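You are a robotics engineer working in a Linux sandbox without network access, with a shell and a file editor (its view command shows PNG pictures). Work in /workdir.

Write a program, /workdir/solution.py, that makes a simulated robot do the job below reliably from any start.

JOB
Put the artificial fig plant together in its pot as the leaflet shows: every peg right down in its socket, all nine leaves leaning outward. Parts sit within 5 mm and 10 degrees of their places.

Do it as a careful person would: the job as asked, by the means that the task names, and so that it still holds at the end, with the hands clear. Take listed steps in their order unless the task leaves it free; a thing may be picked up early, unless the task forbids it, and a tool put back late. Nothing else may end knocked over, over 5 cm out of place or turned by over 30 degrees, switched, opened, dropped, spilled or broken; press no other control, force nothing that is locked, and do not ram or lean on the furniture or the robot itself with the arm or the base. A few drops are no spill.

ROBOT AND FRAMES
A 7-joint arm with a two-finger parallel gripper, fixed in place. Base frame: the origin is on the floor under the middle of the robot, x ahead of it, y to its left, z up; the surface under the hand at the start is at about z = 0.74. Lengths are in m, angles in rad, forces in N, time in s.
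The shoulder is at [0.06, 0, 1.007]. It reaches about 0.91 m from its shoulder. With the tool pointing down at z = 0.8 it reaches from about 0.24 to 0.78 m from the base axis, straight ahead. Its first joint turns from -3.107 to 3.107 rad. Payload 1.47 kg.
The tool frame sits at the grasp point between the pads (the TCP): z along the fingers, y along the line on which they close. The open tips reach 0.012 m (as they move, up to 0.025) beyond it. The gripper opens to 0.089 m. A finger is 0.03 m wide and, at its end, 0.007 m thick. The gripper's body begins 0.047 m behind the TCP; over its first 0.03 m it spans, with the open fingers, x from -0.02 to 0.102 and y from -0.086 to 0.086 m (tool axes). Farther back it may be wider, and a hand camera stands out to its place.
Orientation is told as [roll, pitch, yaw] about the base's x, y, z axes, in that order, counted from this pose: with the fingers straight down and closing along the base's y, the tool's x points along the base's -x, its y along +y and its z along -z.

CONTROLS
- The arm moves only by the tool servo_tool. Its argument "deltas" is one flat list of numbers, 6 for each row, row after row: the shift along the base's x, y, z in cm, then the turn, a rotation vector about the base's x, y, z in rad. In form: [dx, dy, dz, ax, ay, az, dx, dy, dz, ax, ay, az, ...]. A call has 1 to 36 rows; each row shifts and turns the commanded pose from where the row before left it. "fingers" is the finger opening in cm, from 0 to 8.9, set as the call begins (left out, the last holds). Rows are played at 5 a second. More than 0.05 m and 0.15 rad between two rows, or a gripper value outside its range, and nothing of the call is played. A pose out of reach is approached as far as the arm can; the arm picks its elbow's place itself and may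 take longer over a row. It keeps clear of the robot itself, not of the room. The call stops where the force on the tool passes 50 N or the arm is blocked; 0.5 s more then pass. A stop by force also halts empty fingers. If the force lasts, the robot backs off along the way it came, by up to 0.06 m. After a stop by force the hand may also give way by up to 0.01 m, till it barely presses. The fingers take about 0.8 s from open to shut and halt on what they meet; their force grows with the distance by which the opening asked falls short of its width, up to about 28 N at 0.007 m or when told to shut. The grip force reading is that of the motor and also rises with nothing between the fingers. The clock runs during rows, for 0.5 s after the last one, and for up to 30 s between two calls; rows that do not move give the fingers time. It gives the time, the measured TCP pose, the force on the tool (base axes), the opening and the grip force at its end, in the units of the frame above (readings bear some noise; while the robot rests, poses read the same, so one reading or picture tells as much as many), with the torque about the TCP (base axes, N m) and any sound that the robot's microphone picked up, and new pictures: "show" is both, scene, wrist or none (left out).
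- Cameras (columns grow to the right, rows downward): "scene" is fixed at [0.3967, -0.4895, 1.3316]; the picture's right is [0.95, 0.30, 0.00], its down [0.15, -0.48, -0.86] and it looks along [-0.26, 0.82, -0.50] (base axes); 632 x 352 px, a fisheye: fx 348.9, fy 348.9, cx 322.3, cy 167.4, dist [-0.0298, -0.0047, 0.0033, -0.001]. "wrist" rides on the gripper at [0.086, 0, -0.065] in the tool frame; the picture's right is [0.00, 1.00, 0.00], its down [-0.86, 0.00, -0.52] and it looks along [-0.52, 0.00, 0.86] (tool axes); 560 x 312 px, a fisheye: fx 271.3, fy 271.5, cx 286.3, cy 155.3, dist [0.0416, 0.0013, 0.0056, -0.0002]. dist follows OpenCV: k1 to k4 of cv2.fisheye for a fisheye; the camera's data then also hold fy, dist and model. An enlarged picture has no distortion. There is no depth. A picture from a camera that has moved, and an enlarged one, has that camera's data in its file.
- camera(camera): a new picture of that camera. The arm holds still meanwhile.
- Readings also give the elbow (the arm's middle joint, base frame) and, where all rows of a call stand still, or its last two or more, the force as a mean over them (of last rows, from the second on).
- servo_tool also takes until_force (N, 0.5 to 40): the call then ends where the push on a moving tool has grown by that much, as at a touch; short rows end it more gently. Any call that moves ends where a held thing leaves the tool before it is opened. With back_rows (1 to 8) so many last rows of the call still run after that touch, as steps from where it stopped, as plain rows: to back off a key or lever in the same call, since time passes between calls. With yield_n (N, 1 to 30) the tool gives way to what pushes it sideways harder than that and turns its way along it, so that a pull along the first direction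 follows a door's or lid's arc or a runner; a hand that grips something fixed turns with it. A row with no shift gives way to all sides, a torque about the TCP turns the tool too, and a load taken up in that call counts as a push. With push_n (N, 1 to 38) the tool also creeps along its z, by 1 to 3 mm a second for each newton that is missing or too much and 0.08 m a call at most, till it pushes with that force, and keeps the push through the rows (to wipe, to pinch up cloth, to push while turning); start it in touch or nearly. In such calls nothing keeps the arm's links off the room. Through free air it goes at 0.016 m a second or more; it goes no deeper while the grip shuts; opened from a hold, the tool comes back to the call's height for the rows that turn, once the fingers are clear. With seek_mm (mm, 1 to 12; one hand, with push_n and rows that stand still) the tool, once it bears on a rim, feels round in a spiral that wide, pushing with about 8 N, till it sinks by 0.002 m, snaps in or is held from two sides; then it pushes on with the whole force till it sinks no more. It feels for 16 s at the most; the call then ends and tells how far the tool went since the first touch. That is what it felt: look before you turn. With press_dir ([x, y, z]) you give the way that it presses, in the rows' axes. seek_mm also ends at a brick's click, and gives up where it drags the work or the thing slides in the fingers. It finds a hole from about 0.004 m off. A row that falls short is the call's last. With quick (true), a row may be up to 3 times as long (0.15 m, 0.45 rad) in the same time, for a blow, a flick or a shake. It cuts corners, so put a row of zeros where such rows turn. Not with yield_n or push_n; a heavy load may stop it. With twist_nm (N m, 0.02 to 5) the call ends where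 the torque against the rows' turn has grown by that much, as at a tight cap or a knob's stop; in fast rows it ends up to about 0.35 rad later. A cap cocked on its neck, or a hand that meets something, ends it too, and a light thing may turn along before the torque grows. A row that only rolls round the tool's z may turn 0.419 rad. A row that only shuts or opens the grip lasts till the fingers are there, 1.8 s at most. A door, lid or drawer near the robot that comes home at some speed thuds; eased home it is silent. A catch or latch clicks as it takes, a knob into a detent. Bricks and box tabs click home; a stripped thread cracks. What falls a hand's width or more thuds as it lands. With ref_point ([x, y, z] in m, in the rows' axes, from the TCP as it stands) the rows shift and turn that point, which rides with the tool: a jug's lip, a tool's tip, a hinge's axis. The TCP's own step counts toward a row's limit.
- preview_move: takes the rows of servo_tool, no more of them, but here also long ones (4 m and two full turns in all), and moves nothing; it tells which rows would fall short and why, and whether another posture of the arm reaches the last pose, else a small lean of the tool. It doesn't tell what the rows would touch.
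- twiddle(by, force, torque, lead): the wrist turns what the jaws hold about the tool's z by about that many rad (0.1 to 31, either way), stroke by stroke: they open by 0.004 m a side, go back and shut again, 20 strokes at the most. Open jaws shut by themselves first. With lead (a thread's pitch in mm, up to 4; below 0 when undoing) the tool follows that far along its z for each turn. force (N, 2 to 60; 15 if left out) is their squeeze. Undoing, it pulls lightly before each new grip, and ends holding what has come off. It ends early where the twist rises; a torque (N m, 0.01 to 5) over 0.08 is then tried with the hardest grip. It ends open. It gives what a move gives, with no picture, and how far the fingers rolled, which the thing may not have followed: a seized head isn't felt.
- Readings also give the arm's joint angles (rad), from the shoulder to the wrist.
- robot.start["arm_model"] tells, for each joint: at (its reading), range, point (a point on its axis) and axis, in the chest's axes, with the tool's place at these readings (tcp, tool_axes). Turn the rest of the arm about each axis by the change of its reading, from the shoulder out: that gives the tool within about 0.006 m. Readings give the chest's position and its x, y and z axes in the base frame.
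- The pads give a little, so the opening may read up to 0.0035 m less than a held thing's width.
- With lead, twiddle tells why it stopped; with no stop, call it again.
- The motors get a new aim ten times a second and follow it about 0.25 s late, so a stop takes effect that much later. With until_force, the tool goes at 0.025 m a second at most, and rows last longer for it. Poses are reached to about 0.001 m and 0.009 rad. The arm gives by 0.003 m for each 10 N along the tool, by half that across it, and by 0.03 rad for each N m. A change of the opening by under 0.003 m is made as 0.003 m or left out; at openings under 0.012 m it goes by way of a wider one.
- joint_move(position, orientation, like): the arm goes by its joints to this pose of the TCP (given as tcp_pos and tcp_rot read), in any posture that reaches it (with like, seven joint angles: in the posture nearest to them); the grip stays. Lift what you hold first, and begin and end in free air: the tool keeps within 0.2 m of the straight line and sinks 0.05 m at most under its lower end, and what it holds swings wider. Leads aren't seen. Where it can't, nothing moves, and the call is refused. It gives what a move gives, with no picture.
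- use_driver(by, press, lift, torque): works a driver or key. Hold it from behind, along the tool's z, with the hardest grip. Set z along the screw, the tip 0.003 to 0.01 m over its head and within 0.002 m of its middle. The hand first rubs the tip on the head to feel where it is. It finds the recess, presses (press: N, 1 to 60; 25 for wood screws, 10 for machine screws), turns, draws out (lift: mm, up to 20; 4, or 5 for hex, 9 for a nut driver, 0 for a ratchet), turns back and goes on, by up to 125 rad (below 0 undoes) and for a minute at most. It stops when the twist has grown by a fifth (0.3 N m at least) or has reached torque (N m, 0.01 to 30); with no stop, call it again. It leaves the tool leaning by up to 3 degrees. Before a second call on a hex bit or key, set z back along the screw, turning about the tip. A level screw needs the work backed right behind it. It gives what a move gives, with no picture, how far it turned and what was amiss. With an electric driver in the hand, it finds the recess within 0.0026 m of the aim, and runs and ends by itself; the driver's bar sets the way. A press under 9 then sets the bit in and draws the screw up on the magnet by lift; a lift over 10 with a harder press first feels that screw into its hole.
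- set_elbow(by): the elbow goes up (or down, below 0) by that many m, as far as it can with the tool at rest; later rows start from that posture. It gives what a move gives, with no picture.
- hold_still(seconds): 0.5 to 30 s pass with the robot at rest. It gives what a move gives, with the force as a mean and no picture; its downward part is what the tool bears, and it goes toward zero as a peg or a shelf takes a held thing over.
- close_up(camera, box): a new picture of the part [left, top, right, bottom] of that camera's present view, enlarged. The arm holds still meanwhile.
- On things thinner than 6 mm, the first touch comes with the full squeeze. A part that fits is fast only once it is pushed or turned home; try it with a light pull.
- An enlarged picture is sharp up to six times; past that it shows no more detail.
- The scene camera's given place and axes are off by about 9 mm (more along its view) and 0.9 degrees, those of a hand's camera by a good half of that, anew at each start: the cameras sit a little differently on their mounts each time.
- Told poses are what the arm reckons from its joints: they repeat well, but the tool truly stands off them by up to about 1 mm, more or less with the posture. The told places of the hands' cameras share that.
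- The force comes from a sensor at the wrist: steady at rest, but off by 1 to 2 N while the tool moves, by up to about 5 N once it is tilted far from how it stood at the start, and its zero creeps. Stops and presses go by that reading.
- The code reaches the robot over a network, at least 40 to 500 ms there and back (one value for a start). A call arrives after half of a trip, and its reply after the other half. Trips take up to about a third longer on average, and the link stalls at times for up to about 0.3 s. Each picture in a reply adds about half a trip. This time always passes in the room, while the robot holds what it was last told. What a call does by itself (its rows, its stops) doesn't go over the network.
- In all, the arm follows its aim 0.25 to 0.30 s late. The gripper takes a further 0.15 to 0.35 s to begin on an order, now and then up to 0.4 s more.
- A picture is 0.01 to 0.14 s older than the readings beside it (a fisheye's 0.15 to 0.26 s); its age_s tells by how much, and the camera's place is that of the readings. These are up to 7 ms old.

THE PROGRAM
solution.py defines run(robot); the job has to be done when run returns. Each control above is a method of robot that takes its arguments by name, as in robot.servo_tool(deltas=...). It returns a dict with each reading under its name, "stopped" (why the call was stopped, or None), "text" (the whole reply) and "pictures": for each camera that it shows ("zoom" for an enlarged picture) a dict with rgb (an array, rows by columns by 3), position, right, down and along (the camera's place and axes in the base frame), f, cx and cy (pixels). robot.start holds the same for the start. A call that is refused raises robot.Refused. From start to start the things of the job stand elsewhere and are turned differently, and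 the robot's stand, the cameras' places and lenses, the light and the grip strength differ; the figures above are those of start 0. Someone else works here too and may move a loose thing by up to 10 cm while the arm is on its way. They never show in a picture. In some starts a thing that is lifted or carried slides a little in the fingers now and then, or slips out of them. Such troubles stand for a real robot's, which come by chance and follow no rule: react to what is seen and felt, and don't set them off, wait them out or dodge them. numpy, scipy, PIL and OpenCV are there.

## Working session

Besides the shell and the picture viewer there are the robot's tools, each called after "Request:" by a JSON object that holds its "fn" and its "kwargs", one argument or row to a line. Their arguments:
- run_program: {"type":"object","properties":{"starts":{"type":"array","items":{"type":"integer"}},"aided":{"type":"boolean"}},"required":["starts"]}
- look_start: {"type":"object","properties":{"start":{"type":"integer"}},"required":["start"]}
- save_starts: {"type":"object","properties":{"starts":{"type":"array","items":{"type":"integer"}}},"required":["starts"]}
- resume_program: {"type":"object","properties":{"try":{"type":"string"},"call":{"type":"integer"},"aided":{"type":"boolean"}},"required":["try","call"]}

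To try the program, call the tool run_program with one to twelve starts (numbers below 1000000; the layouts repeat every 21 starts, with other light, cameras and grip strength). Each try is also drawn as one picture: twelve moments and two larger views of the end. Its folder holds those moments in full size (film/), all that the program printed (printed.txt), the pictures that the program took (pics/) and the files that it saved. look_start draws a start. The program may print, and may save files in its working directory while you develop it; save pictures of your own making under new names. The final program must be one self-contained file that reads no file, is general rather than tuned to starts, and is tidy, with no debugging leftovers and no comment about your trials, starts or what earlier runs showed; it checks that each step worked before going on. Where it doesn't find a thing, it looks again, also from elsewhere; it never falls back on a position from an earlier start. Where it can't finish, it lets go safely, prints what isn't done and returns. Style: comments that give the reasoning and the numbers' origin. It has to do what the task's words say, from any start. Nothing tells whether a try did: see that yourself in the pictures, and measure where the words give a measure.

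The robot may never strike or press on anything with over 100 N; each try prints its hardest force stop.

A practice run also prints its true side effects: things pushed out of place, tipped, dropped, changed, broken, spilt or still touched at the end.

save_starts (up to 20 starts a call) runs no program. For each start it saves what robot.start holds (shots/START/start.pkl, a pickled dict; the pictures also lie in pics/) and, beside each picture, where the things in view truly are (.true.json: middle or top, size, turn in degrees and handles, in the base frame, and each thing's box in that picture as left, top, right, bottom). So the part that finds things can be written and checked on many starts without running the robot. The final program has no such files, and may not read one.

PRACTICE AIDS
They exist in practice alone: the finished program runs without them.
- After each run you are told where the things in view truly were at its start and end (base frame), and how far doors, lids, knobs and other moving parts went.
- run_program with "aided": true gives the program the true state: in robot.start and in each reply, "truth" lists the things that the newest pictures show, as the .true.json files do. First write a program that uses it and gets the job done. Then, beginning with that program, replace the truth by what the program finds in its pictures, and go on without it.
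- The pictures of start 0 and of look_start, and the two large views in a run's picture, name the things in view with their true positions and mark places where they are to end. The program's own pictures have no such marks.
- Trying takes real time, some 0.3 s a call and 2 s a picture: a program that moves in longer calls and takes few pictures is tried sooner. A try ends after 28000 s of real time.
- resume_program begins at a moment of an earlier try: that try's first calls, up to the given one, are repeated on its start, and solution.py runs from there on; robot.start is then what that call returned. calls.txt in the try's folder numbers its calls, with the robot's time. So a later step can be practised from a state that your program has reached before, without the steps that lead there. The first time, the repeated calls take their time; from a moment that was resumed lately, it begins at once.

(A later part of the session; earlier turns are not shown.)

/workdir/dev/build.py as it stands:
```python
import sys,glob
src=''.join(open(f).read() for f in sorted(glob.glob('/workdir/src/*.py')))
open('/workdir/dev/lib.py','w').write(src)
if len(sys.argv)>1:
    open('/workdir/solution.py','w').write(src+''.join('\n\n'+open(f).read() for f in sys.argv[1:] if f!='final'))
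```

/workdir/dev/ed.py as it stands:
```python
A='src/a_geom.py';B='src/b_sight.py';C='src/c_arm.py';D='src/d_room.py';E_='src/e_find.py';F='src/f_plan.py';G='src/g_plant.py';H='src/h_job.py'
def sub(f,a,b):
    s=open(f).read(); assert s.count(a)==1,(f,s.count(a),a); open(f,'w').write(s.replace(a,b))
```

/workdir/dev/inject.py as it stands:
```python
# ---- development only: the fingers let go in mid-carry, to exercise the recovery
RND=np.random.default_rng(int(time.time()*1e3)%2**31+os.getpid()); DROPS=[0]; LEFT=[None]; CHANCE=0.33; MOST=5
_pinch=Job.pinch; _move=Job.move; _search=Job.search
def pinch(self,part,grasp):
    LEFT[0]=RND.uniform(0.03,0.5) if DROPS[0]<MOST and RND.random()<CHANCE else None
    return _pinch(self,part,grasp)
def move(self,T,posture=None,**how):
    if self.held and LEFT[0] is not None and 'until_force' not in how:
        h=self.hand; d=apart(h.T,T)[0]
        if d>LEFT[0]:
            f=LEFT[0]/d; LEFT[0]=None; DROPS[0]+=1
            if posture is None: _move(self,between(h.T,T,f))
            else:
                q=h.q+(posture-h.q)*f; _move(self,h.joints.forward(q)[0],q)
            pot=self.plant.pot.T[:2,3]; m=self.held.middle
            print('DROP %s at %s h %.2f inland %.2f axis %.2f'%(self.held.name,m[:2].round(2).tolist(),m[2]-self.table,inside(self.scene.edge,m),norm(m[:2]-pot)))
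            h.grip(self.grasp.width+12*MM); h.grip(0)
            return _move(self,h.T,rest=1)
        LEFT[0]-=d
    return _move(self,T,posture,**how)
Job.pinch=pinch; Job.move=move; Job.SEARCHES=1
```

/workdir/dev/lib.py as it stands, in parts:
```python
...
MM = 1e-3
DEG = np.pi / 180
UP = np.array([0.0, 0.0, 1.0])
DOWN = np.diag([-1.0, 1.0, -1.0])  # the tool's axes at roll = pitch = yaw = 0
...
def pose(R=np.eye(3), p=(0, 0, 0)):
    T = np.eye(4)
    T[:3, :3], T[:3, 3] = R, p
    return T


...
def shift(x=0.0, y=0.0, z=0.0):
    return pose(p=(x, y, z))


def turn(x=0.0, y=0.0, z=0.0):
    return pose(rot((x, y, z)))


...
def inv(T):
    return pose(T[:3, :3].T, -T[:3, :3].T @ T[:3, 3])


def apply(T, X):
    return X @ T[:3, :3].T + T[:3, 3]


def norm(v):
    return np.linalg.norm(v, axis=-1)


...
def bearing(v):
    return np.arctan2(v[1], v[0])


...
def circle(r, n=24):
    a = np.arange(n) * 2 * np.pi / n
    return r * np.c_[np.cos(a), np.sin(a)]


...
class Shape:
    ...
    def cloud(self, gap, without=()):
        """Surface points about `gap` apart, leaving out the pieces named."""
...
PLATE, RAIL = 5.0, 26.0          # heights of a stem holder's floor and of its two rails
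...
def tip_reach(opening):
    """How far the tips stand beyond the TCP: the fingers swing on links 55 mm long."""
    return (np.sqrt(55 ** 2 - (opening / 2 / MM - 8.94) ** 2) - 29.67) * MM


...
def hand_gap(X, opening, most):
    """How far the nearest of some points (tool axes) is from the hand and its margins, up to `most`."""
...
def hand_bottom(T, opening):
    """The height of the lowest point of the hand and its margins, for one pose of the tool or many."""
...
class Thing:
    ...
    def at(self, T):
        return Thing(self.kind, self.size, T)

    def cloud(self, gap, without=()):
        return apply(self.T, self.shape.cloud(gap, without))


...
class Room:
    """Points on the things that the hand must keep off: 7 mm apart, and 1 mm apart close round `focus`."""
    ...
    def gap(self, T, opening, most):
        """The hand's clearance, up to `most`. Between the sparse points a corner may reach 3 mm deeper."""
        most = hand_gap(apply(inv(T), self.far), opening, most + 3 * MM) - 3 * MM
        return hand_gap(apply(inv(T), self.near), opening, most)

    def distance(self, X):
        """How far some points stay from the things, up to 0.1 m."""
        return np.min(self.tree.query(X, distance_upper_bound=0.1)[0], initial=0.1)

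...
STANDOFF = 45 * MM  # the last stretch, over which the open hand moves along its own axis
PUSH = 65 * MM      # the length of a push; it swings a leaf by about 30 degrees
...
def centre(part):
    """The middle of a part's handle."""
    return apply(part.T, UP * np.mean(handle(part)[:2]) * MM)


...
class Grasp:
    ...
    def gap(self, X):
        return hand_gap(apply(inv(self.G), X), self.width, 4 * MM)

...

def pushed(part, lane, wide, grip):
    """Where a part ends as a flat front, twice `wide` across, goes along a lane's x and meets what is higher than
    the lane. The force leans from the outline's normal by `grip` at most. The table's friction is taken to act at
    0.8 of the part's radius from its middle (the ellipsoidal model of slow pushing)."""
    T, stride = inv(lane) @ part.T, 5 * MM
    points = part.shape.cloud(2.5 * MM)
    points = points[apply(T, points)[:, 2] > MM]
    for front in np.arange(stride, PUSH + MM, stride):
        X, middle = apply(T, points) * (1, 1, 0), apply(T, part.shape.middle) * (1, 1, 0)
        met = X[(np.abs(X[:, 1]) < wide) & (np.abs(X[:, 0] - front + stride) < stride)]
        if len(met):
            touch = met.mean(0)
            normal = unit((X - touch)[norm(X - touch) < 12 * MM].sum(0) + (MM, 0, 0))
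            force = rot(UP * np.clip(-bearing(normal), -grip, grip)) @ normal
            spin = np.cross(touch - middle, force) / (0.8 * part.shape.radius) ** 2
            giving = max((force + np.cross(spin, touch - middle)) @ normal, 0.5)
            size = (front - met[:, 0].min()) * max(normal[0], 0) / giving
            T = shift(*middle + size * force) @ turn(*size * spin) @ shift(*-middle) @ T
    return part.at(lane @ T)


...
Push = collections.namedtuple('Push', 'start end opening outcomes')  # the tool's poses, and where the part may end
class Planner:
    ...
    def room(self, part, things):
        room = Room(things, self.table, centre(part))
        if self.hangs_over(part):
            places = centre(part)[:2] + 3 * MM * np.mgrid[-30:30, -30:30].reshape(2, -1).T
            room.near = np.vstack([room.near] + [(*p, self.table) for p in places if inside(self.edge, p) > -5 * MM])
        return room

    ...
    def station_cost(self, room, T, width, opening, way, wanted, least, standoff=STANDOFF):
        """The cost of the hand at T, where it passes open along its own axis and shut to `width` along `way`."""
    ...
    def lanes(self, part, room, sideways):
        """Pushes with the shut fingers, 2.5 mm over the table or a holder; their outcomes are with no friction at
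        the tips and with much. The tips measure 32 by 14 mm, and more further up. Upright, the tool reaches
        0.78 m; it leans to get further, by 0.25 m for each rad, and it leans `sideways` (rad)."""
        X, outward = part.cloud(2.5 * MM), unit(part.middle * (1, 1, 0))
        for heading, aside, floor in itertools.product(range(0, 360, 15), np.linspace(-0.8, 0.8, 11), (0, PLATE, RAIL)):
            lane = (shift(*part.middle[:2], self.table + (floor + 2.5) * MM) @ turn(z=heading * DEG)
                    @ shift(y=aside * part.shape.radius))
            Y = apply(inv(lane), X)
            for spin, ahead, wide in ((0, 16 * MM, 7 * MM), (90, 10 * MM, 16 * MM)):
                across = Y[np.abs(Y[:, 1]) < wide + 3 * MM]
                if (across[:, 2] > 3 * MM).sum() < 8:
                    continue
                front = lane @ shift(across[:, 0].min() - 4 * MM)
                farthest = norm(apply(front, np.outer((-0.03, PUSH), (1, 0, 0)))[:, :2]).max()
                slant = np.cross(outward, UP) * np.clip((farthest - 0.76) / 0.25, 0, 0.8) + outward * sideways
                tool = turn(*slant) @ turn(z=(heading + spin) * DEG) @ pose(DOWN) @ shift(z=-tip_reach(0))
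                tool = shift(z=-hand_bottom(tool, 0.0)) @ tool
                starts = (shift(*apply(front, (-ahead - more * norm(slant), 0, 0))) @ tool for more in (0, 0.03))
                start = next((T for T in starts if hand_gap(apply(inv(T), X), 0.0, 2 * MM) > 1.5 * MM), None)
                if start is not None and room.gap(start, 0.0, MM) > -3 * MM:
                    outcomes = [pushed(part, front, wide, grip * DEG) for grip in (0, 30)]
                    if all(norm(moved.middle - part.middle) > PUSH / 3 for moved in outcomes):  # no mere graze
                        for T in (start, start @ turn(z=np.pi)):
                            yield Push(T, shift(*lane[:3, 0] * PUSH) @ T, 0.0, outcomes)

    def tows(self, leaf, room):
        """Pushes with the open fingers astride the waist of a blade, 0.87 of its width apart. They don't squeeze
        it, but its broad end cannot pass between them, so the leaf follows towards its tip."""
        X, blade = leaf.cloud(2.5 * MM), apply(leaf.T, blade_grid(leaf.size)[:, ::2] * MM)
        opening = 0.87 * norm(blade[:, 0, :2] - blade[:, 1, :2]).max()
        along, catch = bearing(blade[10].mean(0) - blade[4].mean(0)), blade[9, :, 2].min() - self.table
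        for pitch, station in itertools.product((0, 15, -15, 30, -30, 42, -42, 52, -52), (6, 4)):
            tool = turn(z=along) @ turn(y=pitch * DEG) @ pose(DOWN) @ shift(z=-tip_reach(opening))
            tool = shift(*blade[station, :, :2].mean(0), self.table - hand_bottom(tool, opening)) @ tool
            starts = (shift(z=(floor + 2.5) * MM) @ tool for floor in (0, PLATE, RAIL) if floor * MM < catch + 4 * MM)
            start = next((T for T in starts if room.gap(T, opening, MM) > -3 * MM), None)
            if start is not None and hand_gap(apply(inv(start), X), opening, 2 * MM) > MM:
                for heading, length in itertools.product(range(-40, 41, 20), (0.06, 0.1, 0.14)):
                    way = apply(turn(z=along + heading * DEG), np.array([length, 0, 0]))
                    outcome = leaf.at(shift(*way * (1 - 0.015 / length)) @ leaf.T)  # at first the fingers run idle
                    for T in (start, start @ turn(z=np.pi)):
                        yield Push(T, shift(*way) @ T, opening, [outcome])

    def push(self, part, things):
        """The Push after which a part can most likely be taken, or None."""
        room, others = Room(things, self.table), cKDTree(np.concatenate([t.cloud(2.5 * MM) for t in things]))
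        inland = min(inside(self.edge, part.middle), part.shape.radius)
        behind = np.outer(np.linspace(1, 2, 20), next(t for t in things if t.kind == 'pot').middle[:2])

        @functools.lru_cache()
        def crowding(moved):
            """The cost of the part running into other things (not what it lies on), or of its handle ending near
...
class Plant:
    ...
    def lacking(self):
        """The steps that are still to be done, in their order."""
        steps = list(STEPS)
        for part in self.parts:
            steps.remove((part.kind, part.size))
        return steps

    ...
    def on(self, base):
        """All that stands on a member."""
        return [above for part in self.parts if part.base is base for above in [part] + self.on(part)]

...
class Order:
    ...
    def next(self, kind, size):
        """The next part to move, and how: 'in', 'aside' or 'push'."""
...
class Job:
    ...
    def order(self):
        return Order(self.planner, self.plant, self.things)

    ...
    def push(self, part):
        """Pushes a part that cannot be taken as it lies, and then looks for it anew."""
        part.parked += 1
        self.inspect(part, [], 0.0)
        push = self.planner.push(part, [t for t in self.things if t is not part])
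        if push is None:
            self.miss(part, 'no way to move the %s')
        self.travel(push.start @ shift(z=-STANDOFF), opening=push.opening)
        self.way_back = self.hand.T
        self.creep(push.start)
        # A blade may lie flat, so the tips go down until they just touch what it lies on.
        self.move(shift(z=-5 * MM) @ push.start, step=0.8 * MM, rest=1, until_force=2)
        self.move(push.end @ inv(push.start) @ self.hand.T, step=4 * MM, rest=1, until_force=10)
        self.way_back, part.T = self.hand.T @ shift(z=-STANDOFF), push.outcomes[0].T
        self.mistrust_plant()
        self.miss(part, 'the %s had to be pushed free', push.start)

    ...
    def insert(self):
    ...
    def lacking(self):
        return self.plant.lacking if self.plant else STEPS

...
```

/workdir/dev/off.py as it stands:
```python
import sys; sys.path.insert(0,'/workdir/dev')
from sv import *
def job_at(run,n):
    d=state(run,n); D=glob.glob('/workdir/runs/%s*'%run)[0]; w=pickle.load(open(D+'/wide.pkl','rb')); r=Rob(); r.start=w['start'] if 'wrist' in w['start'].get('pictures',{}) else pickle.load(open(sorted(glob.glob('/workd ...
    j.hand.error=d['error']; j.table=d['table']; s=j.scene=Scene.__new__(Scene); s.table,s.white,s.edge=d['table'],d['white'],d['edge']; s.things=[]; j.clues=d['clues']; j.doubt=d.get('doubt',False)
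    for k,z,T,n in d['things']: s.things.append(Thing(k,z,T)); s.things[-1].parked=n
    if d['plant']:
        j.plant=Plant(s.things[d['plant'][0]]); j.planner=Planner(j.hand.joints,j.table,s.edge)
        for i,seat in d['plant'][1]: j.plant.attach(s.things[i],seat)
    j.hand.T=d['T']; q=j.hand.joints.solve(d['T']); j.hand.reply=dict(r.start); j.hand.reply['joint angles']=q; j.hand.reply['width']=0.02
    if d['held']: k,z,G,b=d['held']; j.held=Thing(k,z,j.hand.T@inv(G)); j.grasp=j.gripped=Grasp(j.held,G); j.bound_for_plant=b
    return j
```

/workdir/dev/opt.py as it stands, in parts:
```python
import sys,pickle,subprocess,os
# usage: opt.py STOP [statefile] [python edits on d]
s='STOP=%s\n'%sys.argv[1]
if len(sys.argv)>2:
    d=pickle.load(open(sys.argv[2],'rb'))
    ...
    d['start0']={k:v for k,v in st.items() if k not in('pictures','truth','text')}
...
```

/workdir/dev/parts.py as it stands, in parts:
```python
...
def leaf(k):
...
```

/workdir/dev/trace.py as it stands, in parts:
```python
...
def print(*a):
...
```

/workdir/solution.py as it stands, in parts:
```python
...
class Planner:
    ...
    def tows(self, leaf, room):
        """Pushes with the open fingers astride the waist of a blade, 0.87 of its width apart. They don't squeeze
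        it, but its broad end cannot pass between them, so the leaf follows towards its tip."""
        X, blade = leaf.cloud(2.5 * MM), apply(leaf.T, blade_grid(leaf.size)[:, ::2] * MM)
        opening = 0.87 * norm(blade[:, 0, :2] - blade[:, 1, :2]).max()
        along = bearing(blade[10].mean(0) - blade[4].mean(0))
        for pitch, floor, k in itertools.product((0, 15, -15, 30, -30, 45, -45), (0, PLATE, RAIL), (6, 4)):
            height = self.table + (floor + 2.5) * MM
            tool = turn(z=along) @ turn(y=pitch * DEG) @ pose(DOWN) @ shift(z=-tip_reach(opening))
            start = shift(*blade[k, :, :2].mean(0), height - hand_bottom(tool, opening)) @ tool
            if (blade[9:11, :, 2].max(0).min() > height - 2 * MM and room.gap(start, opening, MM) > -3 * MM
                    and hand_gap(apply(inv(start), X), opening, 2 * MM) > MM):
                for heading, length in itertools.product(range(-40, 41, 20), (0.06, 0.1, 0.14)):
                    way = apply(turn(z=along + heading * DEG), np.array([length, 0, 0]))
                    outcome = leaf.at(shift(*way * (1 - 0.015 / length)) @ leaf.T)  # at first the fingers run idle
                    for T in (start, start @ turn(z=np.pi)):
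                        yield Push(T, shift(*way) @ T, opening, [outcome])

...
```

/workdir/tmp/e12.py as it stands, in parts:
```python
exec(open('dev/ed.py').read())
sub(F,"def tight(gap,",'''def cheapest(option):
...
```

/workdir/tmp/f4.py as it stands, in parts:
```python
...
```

```bash
cd /workdir && cat > tmp/f15.py <<'EOF'
import sys; sys.path.insert(0,'/workdir/tmp')
from f4 import *
ims=[]
for a in sys.argv[1:]:
    run,n=a.split(':'); j=job_at(run,int(n)); part,how=j.order().next(*j.lacking[0]); P=j.planner
    things=[t for t in j.things if t is not part]; p=P.push(part,things); c=part.middle
    im=np.full((600,600,3),255,np.uint8); U=lambda X:np.c_[300-(X[:,1]-c[1])*1600,300-(X[:,0]-c[0])*1600].astype(int)
    L=[(t.cloud(1.5*MM),t is part) for t in j.things if norm(t.middle-c)<0.4]
    X=np.concatenate([x for x,_ in L]); X=X[np.argsort(X[:,2])]; col=cv2.applyColorMap(np.clip((X[:,2]-j.table)*4000,0,255).astype(np.uint8),cv2.COLORMAP_JET)[:,0]
    for u,k in zip(U(X),col): cv2.circle(im,tuple(u),1,k.tolist(),-1)
    if p:
        for u in U(p.outcomes[0].cloud(4*MM)): cv2.circle(im,tuple(u),1,(255,0,255),-1)
        u=U(np.array([apply(T,UP*0.024) for T in p[:2]])); cv2.arrowedLine(im,tuple(u[0]),tuple(u[1]),(0,0,0),2)
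    ims.append(im)
cv2.imwrite('tmp/a.png',np.hstack(ims))
EOF
python tmp/f15.py 042_start138:238 041_start131:669 036_start109:756; dev/lg 041_start131 "Setback|PUSH|TAKE" 120 | head
```

```text
 813.6 #643 TAKE medium leaf [ 0.499 -0.089 0.727] tilt 42 False
 826.0 #650 >> Setback: not where it was: medium leaf.
 845.6 #669 PUSH medium leaf [0.613 0.288 0.74 ] tilt 112
 861.2 #675 >> Setback: not where it was: small leaf.
 881.3 #695 PUSH medium leaf [0.61 0.281 0.74 ] tilt 114
 890.9 #701 >> Setback: no way to move the medium leaf.
 890.9 #701 PUSH medium leaf [0.607 0.279 0.739] tilt 114
 895.8 #705 >> Setback: no way to move the medium leaf.
 895.8 #705 PUSH medium leaf [0.607 0.279 0.739] tilt 114
 900.8 #709 >> Setback: no way to move the medium leaf.
```

View /workdir/tmp/a.png

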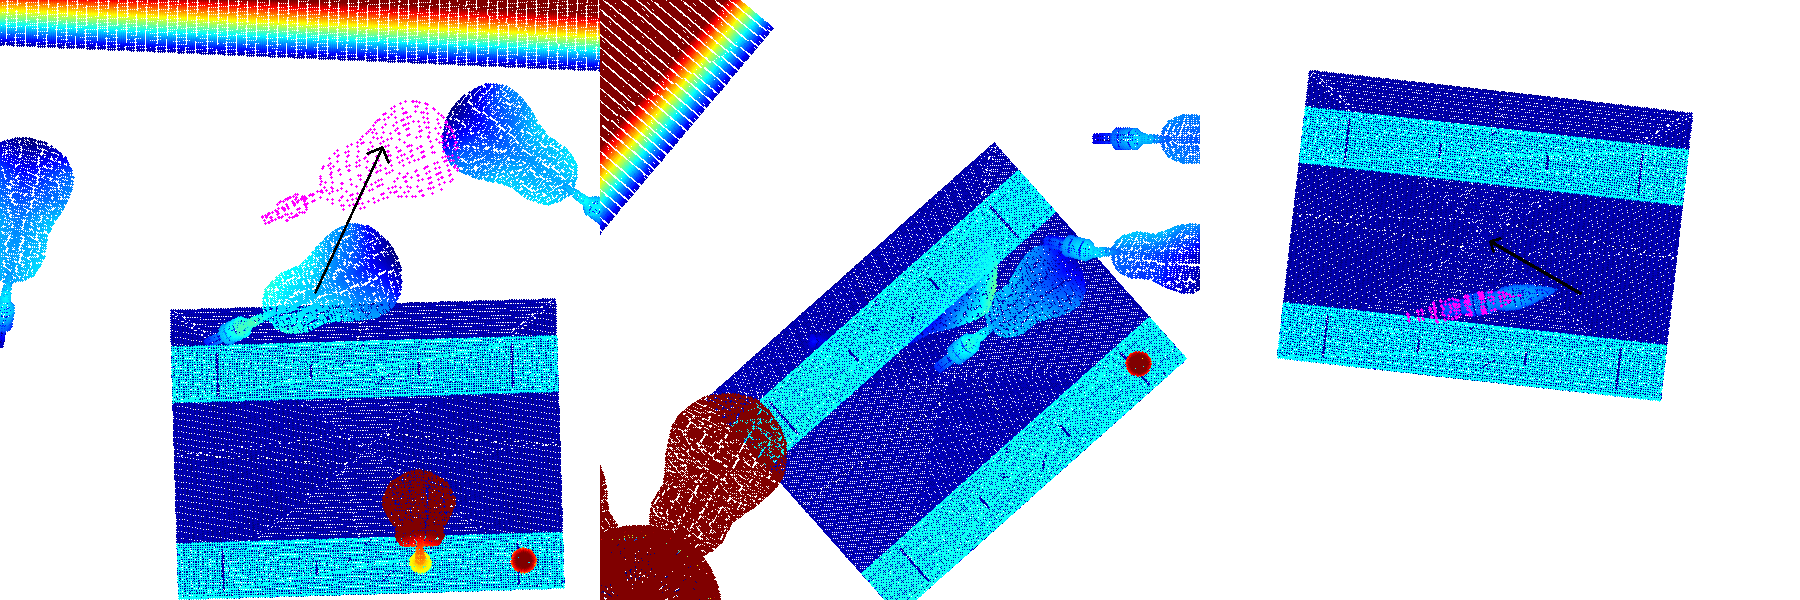

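```bash
cd /workdir && python - <<'EOF'
exec(open('dev/ed.py').read())
sub(F,"for floor in (0, PLATE, RAIL) if floor * MM < catch + 4 * MM)","for floor in (0, PLATE))")
sub(F,"        along, catch = bearing(blade[10].mean(0) - blade[4].mean(0)), blade[9, :, 2].min() - self.table\n","        along = bearing(blade[10].mean(0) - blade[4].mean(0))\n")
EOF
python dev/build.py; dev/lg 036_start109 "Setback|PUSH|TAKE|is in" 120 | tail -12; python tmp/f7.py 042_start138:238 036_start117:212 | cut -c1-200; python tmp/f15.py 042_start138:238 036_start117:212 039_start126:503
```

```text
 811.8 #653 TAKE small leaf [ 0.487 -0.209 0.764] tilt 63 False
 855.1 #681 TAKE small leaf [ 0.63 -0.181 0.75 ] tilt 61 True
 902.4 #716 >> The small leaf is in.
 902.4 #716 TAKE bud [ 0.382 -0.362 0.765] tilt 1 True
 928.9 #737 >> Setback: the bud slipped out of the fingers.
 950.1 #756 PUSH bud [ 0.421 -0.265 0.75 ] tilt 86
 968.5 #765 >> Setback: the hand met something.
 968.5 #765 PUSH bud [ 0.422 -0.264 0.75 ] tilt 91
 992.1 #776 >> Setback: the bud had to be pushed free.
1012.9 #796 TAKE bud [ 0.449 -0.254 0.75 ] tilt 88 False
1045.2 #821 TAKE bud [ 0.63 -0.181 0.758] tilt 0 True
1089.1 #854 >> The bud is in.
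042_start138:238 medium leaf push [ 0.56 -0.37  0.75] (array([ 0.554, -0.363,  0.793]), array([ 0.091, -0.042,  0.   ]), array([ 0.34, -0.71, -0.62]), np.float64(0.052)) 1.1
   route True
   then medium leaf aside
036_start117:212 medium leaf push [ 0.56 -0.37  0.75] (array([ 0.555, -0.362,  0.793]), array([ 0.043, -0.09 ,  0.   ]), array([ 0.34, -0.71, -0.62]), np.float64(0.052)) 1.0
   route True
   then medium leaf aside
```

View /workdir/tmp/a.png

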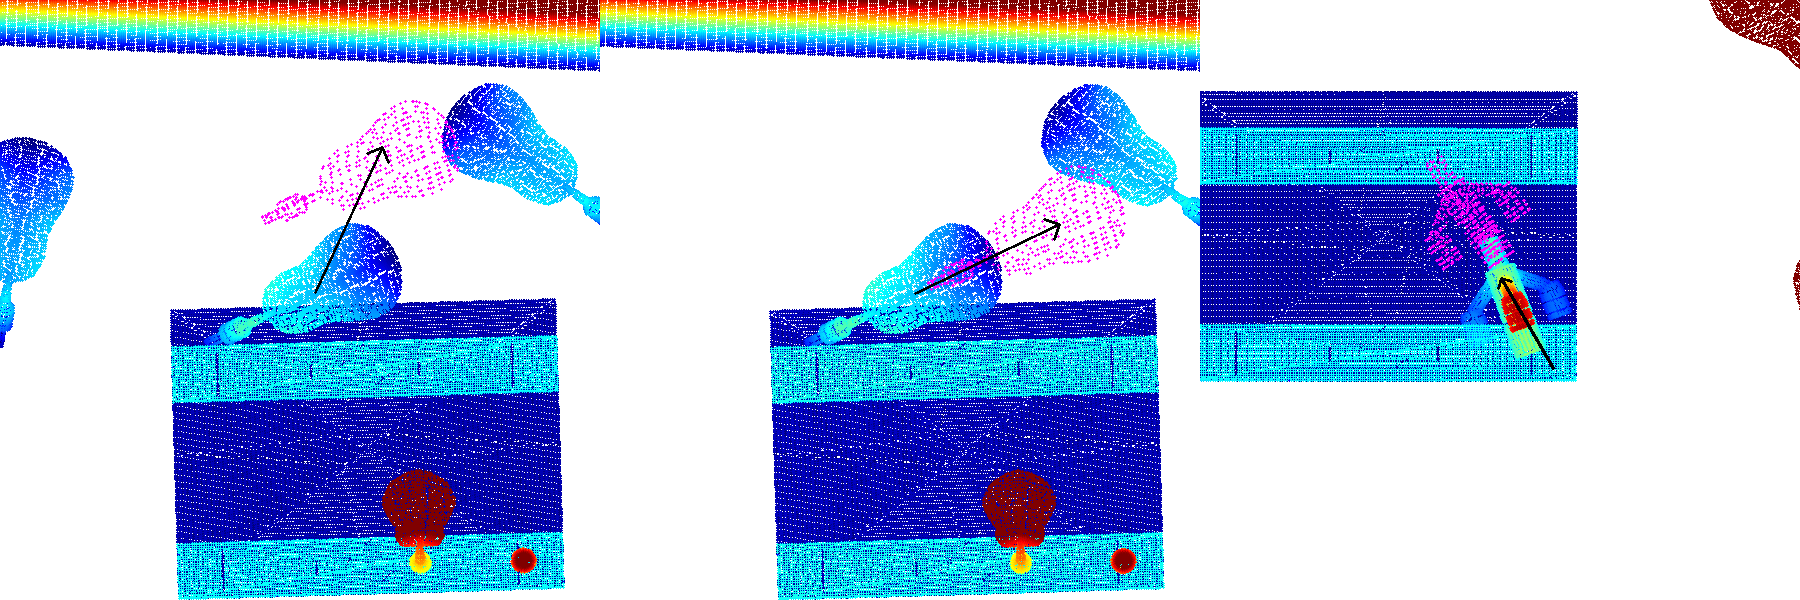

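```bash
cd /workdir && python - <<'EOF'
exec(open('dev/ed.py').read())
sub(F,"def pushed(part,",'''def on_tips(attitude, opening):
    """Poses of the tool, turned from pointing down by an attitude, in which its tips stand on the origin. There are
    two, half a turn apart, unless the camera would be lower than the tips in one of them."""
    tools = [attitude @ turn(z=spin) @ pose(DOWN) @ shift(z=-tip_reach(opening)) for spin in (0, np.pi)]
    lows = [hand_bottom(tool, opening) for tool in tools]
    return [shift(z=-low) @ tool for tool, low in zip(tools, lows) if low > max(lows) - 0.5 * MM]


def pushed(part,''')
sub(F,"""                tool = turn(*slant) @ turn(z=(heading + spin) * DEG) @ pose(DOWN) @ shift(z=-tip_reach(0))
                tool = shift(z=-hand_bottom(tool, 0.0)) @ tool
                starts = (shift(*apply(front, (-ahead - more * norm(slant), 0, 0))) @ tool for more in (0, 0.03))
                start = next((T for T in starts if hand_gap(apply(inv(T), X), 0.0, 2 * MM) > 1.5 * MM), None)
                if start is not None and room.gap(start, 0.0, MM) > -3 * MM:
""","""                tools = on_tips(turn(*slant) @ turn(z=(heading + spin) * DEG), 0.0)
                places = (shift(*apply(front, (-ahead - more * norm(slant), 0, 0))) for more in (0, 0.03))
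                place = next((P for P in places if hand_gap(apply(inv(P @ tools[0]), X), 0.0, 2 * MM) > 1.5 * MM), None)
                if place is not None and room.gap(place @ tools[0], 0.0, MM) > -3 * MM:
""")
sub(F,"""                        for T in (start, start @ turn(z=np.pi)):
                            yield Push(T, shift(*lane[:3, 0] * PUSH) @ T, 0.0, outcomes)
""","""                        for tool in tools:
                            yield Push(place @ tool, shift(*lane[:3, 0] * PUSH) @ place @ tool, 0.0, outcomes)
""")
s=open(F).read()
a=s.index("        for pitch, station in itertools.product("); b=s.index("    def push(")
s=s[:a]+'''        tools = [T for pitch in (0, 15, -15, 30, -30, 42, -42, 52, -52)
                 for T in on_tips(turn(z=along) @ turn(y=pitch * DEG), opening)]
        for tool, waist in itertools.product(tools, blade[[6, 4], :, :2].mean(1)):
            starts = (shift(*waist, self.table + (floor + 2.5) * MM) @ tool for floor in (0, PLATE))
            start = next((T for T in starts if room.gap(T, opening, MM) > -3 * MM), None)
            if start is not None and hand_gap(apply(inv(start), X), opening, 2 * MM) > MM:
                for heading, length in itertools.product(range(-40, 41, 20), (0.06, 0.1, 0.14)):
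                    way = apply(turn(z=along + heading * DEG), np.array([length, 0, 0]))
                    outcome = leaf.at(shift(*way * (1 - 0.015 / length)) @ leaf.T)  # at first the fingers run idle
                    yield Push(start, shift(*way) @ start, opening, [outcome])

'''+s[b:]
open(F,'w').write(s)
EOF
python dev/build.py;  awk 'length>120' src/*.py; for a in 036_start109:756 036_start109:765 039_start130:364 042_start137:930 042_start139:815 042_start141:638 042_start141:659 042_start138:238 036_start117:212; do python tmp/f7.py $a 2>&1 | tail -6 | cut -c1-200; done
```

```text
036_start109:756 bud push [ 0.42 -0.28  0.75] (array([ 0.429, -0.334,  0.772]), array([0.033, 0.056, 0.   ]), array([ 0.,  0., -1.]), 0.0) 3.3
   route True
   then bud push
036_start109:756 bud push [ 0.42 -0.26  0.75] (array([ 0.425, -0.305,  0.776]), array([0.017, 0.063, 0.   ]), array([-0.25, -0.41, -0.88]), 0.0) 8.2
   route True
   then bud push
  File "/workdir/dev/off.py", line 4, in job_at
    d=state(run,n); D=glob.glob('/workdir/runs/%s*'%run)[0]; w=pickle.load(open(D+'/wide.pkl','rb')); r=Rob(); r.start=w['start'] if 'wrist' in w['start'].get('pictures',{}) else pickle.load(open(sort
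  File "/workdir/dev/wide.py", line 13, in state
    return pickle.load(open(glob.glob('/workdir/runs/%s*'%run)[0]+'/state_%d.pkl'%n,'rb'))
                       ~~~~^^^^^^^^^^^^^^^^^^^^^^^^^^^^^^^^^^^^^^^^^^^^^^^^^^^^^^^^^^^^^^
FileNotFoundError: [Errno 2] No such file or directory: '/workdir/runs/036_start109/state_765.pkl'
039_start130:364 large leaf push [0.76 0.3  0.77] (array([0.707, 0.269, 0.772]), array([0.   , 0.065, 0.   ]), array([ 0.28, -0.4 , -0.87]), 0.0) 81.7
   route True
   then medium trunk aside
042_start137:930 medium leaf push [ 0.61 -0.22  0.76] (array([ 0.595, -0.236,  0.769]), array([ 0.002, -0.14 ,  0.   ]), array([ 0.32,  0.39, -0.87]), np.float64(0.052)) 2.9
   route True
   then medium leaf aside
042_start139:815 medium leaf push [0.66 0.42 0.76] None 11.4
042_start141:638 large leaf push [0.55 0.73 0.76] (array([0.536, 0.722, 0.766]), array([-0.082, -0.113,  0.   ]), array([ 0.46,  0.64, -0.62]), np.float64(0.065)) 30.8
   route True
   then large leaf aside
042_start141:659 large leaf push [0.55 0.74 0.77] None 19.8
042_start138:238 medium leaf push [ 0.56 -0.37  0.75] (array([ 0.552, -0.444,  0.772]), array([0.032, 0.056, 0.   ]), array([ 0.,  0., -1.]), 0.0) 18.5
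   route True
   then medium leaf aside
036_start117:212 medium leaf push [ 0.56 -0.37  0.75] (array([ 0.553, -0.443,  0.773]), array([0.032, 0.056, 0.   ]), array([ 0.,  0., -1.]), 0.0) 18.4
   route True
   then medium leaf aside
```

```bash
cd /workdir && grep -A12 -E "#(756|765) PUSH" runs/036_start109/log.txt | grep until_force | cut -c1-150; grep -A40 -E "#765 PUSH" runs/036_start109/log.txt | grep until_force | cut -c1-150 | head -3; grep -A30 "#238 PUSH" runs/042_start138/log.txt | grep until_force | cut -c1-120
cat > tmp/f16.py <<'EOF'
import sys; sys.path.insert(0,'/workdir/tmp')
from f4 import *
j=job_at('036_start109',756); part,how=j.order().next(*j.lacking[0]); P=j.planner
things=[t for t in j.things if t is not part]; room=Room(things,j.table); others=cKDTree(np.concatenate([t.cloud(2.5*MM) for t in things]))
R=[]
for p in P.lanes(part,room,0):
    r=[]
    for m in p.outcomes:
        X=np.linspace(part.cloud(2.5*MM),m.cloud(2.5*MM),12)+UP*5*MM; met=np.isfinite(others.query(X,distance_upper_bound=2*MM)[0]).sum(1)
        r+=[round(np.maximum.accumulate(met>met[0]+4).mean()*norm(m.middle-part.middle),3),round(room.distance(centre(m)+UP*0.012),3)]
    w=(p.end-p.start)[:3,3]; st=[P.station_cost(Room(things,j.table,apply(A,UP*tip_reach(0))),A,0.,0.,(B-A)[:3,3]/2/STANDOFF,3,1) for A,B in((p.start,p.end),(p.end,p.start))]
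    R.append((min(r[1],r[3]),r,p.start[:3,3].round(3).tolist(),w.round(3).tolist(),np.round(st,1).tolist()))
print(len(R)); print(*[r[1:] for r in sorted(R,reverse=True) if np.isfinite(r[4]).all()][:14],sep='\n')
EOF
python tmp/f16.py | sed 's/np.float64//g'
```

```text
 966.0 #765    servo 9 {'until_force': 10} p [0.4168, -0.333, 0.7825] F [0.6, 1.0, 1.6] w 0.0 stopped in row 6: the force on the tool changed by as mu
 984.9 #775    servo 9 {'until_force': 10} p [0.418, -0.3327, 0.7722] F [0.4, 0.6, 0.9] w 0.0   q [-0.77, 0.38, 0.02, 2.17, -0.02, 0.59, -2.04]
 987.9 #776    servo 18 {'until_force': 10} p [0.4346, -0.2701, 0.772] F [0.1, 0.5, 0.6] w 0.0   q [-0.67, 0.31, 0.05, 2.28, -0.03, 0.55, -1.91]
 984.9 #775    servo 9 {'until_force': 10} p [0.418, -0.3327, 0.7722] F [0.4, 0.6, 0.9] w 0.0   q [-0.77, 0.38, 0.02, 2.17, -0.02, 0.59, -2.04]
 987.9 #776    servo 18 {'until_force': 10} p [0.4346, -0.2701, 0.772] F [0.1, 0.5, 0.6] w 0.0   q [-0.67, 0.31, 0.05, 2.28, -0.03, 0.55, -1.91]
1020.7 #804    servo 7 {'until_force': 10} p [0.4588, -0.2867, 0.7883] F [0.9, 1.7, 1.1] w 0.0241   q [-0.75, 0.61, 0.01, 1.72, 0.28, 1.24, 0.29]
 348.0 #249    servo 9 {'until_force': 10} p [0.5668, -0.4534, 0.767] F [0.4, 0.2, 0.5] w 0.0   q [-0.78, 0.98, 0.09, 1.
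 351.1 #250    servo 18 {'until_force': 10} p [0.5681, -0.3899, 0.7688] F [0.5, -1.7, 4.1] w 0.0   q [-0.75, 0.82, 0.13,
306
([(0.015), (0.013), (0.028), (0.021)], [0.429, -0.334, 0.772], [0.033, 0.056, 0.0], [3.7, 3.7])
([(0.015), (0.013), (0.028), (0.021)], [0.429, -0.334, 0.772], [0.033, 0.056, 0.0], [1.7, 1.7])
([(0.018), (0.012), (0.027), (0.021)], [0.422, -0.337, 0.772], [0.017, 0.063, 0.0], [1.7, 1.7])
([(0.018), (0.012), (0.027), (0.021)], [0.422, -0.337, 0.772], [0.017, 0.063, 0.0], [1.7, 1.7])
([(0.026), (0.01), (0.023), (0.021)], [0.424, -0.331, 0.772], [0.033, 0.056, 0.0], [3.7, 3.7])
([(0.026), (0.01), (0.023), (0.021)], [0.424, -0.331, 0.772], [0.033, 0.056, 0.0], [1.7, 1.7])
([(0.018), (0.01), (0.04), (0.018)], [0.442, -0.333, 0.772], [0.0, 0.065, 0.0], [1.6, 1.7])
([(0.018), (0.01), (0.04), (0.018)], [0.442, -0.333, 0.772], [0.0, 0.065, 0.0], [1.6, 1.7])
([(0.028), (0.008), (0.032), (0.021)], [0.429, -0.333, 0.772], [0.017, 0.063, 0.0], [1.7, 2.2])
([(0.028), (0.008), (0.032), (0.021)], [0.429, -0.333, 0.772], [0.017, 0.063, 0.0], [1.7, 1.7])
([(0.044), (0.007), (0.033), (0.021)], [0.424, -0.332, 0.772], [0.017, 0.063, 0.0], [1.7, 2.2])
([(0.044), (0.007), (0.033), (0.021)], [0.424, -0.332, 0.772], [0.017, 0.063, 0.0], [1.7, 1.7])
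([(0.052), (0.005), (0.039), (0.019)], [0.431, -0.333, 0.772], [0.0, 0.065, 0.0], [1.6, 1.7])
([(0.052), (0.005), (0.039), (0.019)], [0.431, -0.333, 0.772], [0.0, 0.065, 0.0], [1.6, 1.7])
```

```bash
cd /workdir && python - <<'EOF'
exec(open('dev/ed.py').read())
sub(H,"""        # A blade may lie flat, so the tips go down until they just touch what it lies on.
        self.move(shift(z=-5 * MM) @ push.start, step=0.8 * MM, rest=1, until_force=2)
""","""        # A blade may lie flat, so the tips go down until they just touch what it lies on, if that is under them.
        if self.move(shift(z=-5 * MM) @ push.start, step=0.8 * MM, rest=1, until_force=2):
            self.move(push.start, rest=1)
""")
EOF
rm -rf src_drag_unused; cp -r src src_bak_046; EXTRA=dev/inject.py python dev/opt.py 99; awk 'length>120' src/*.py
```

```text
(no output)
```

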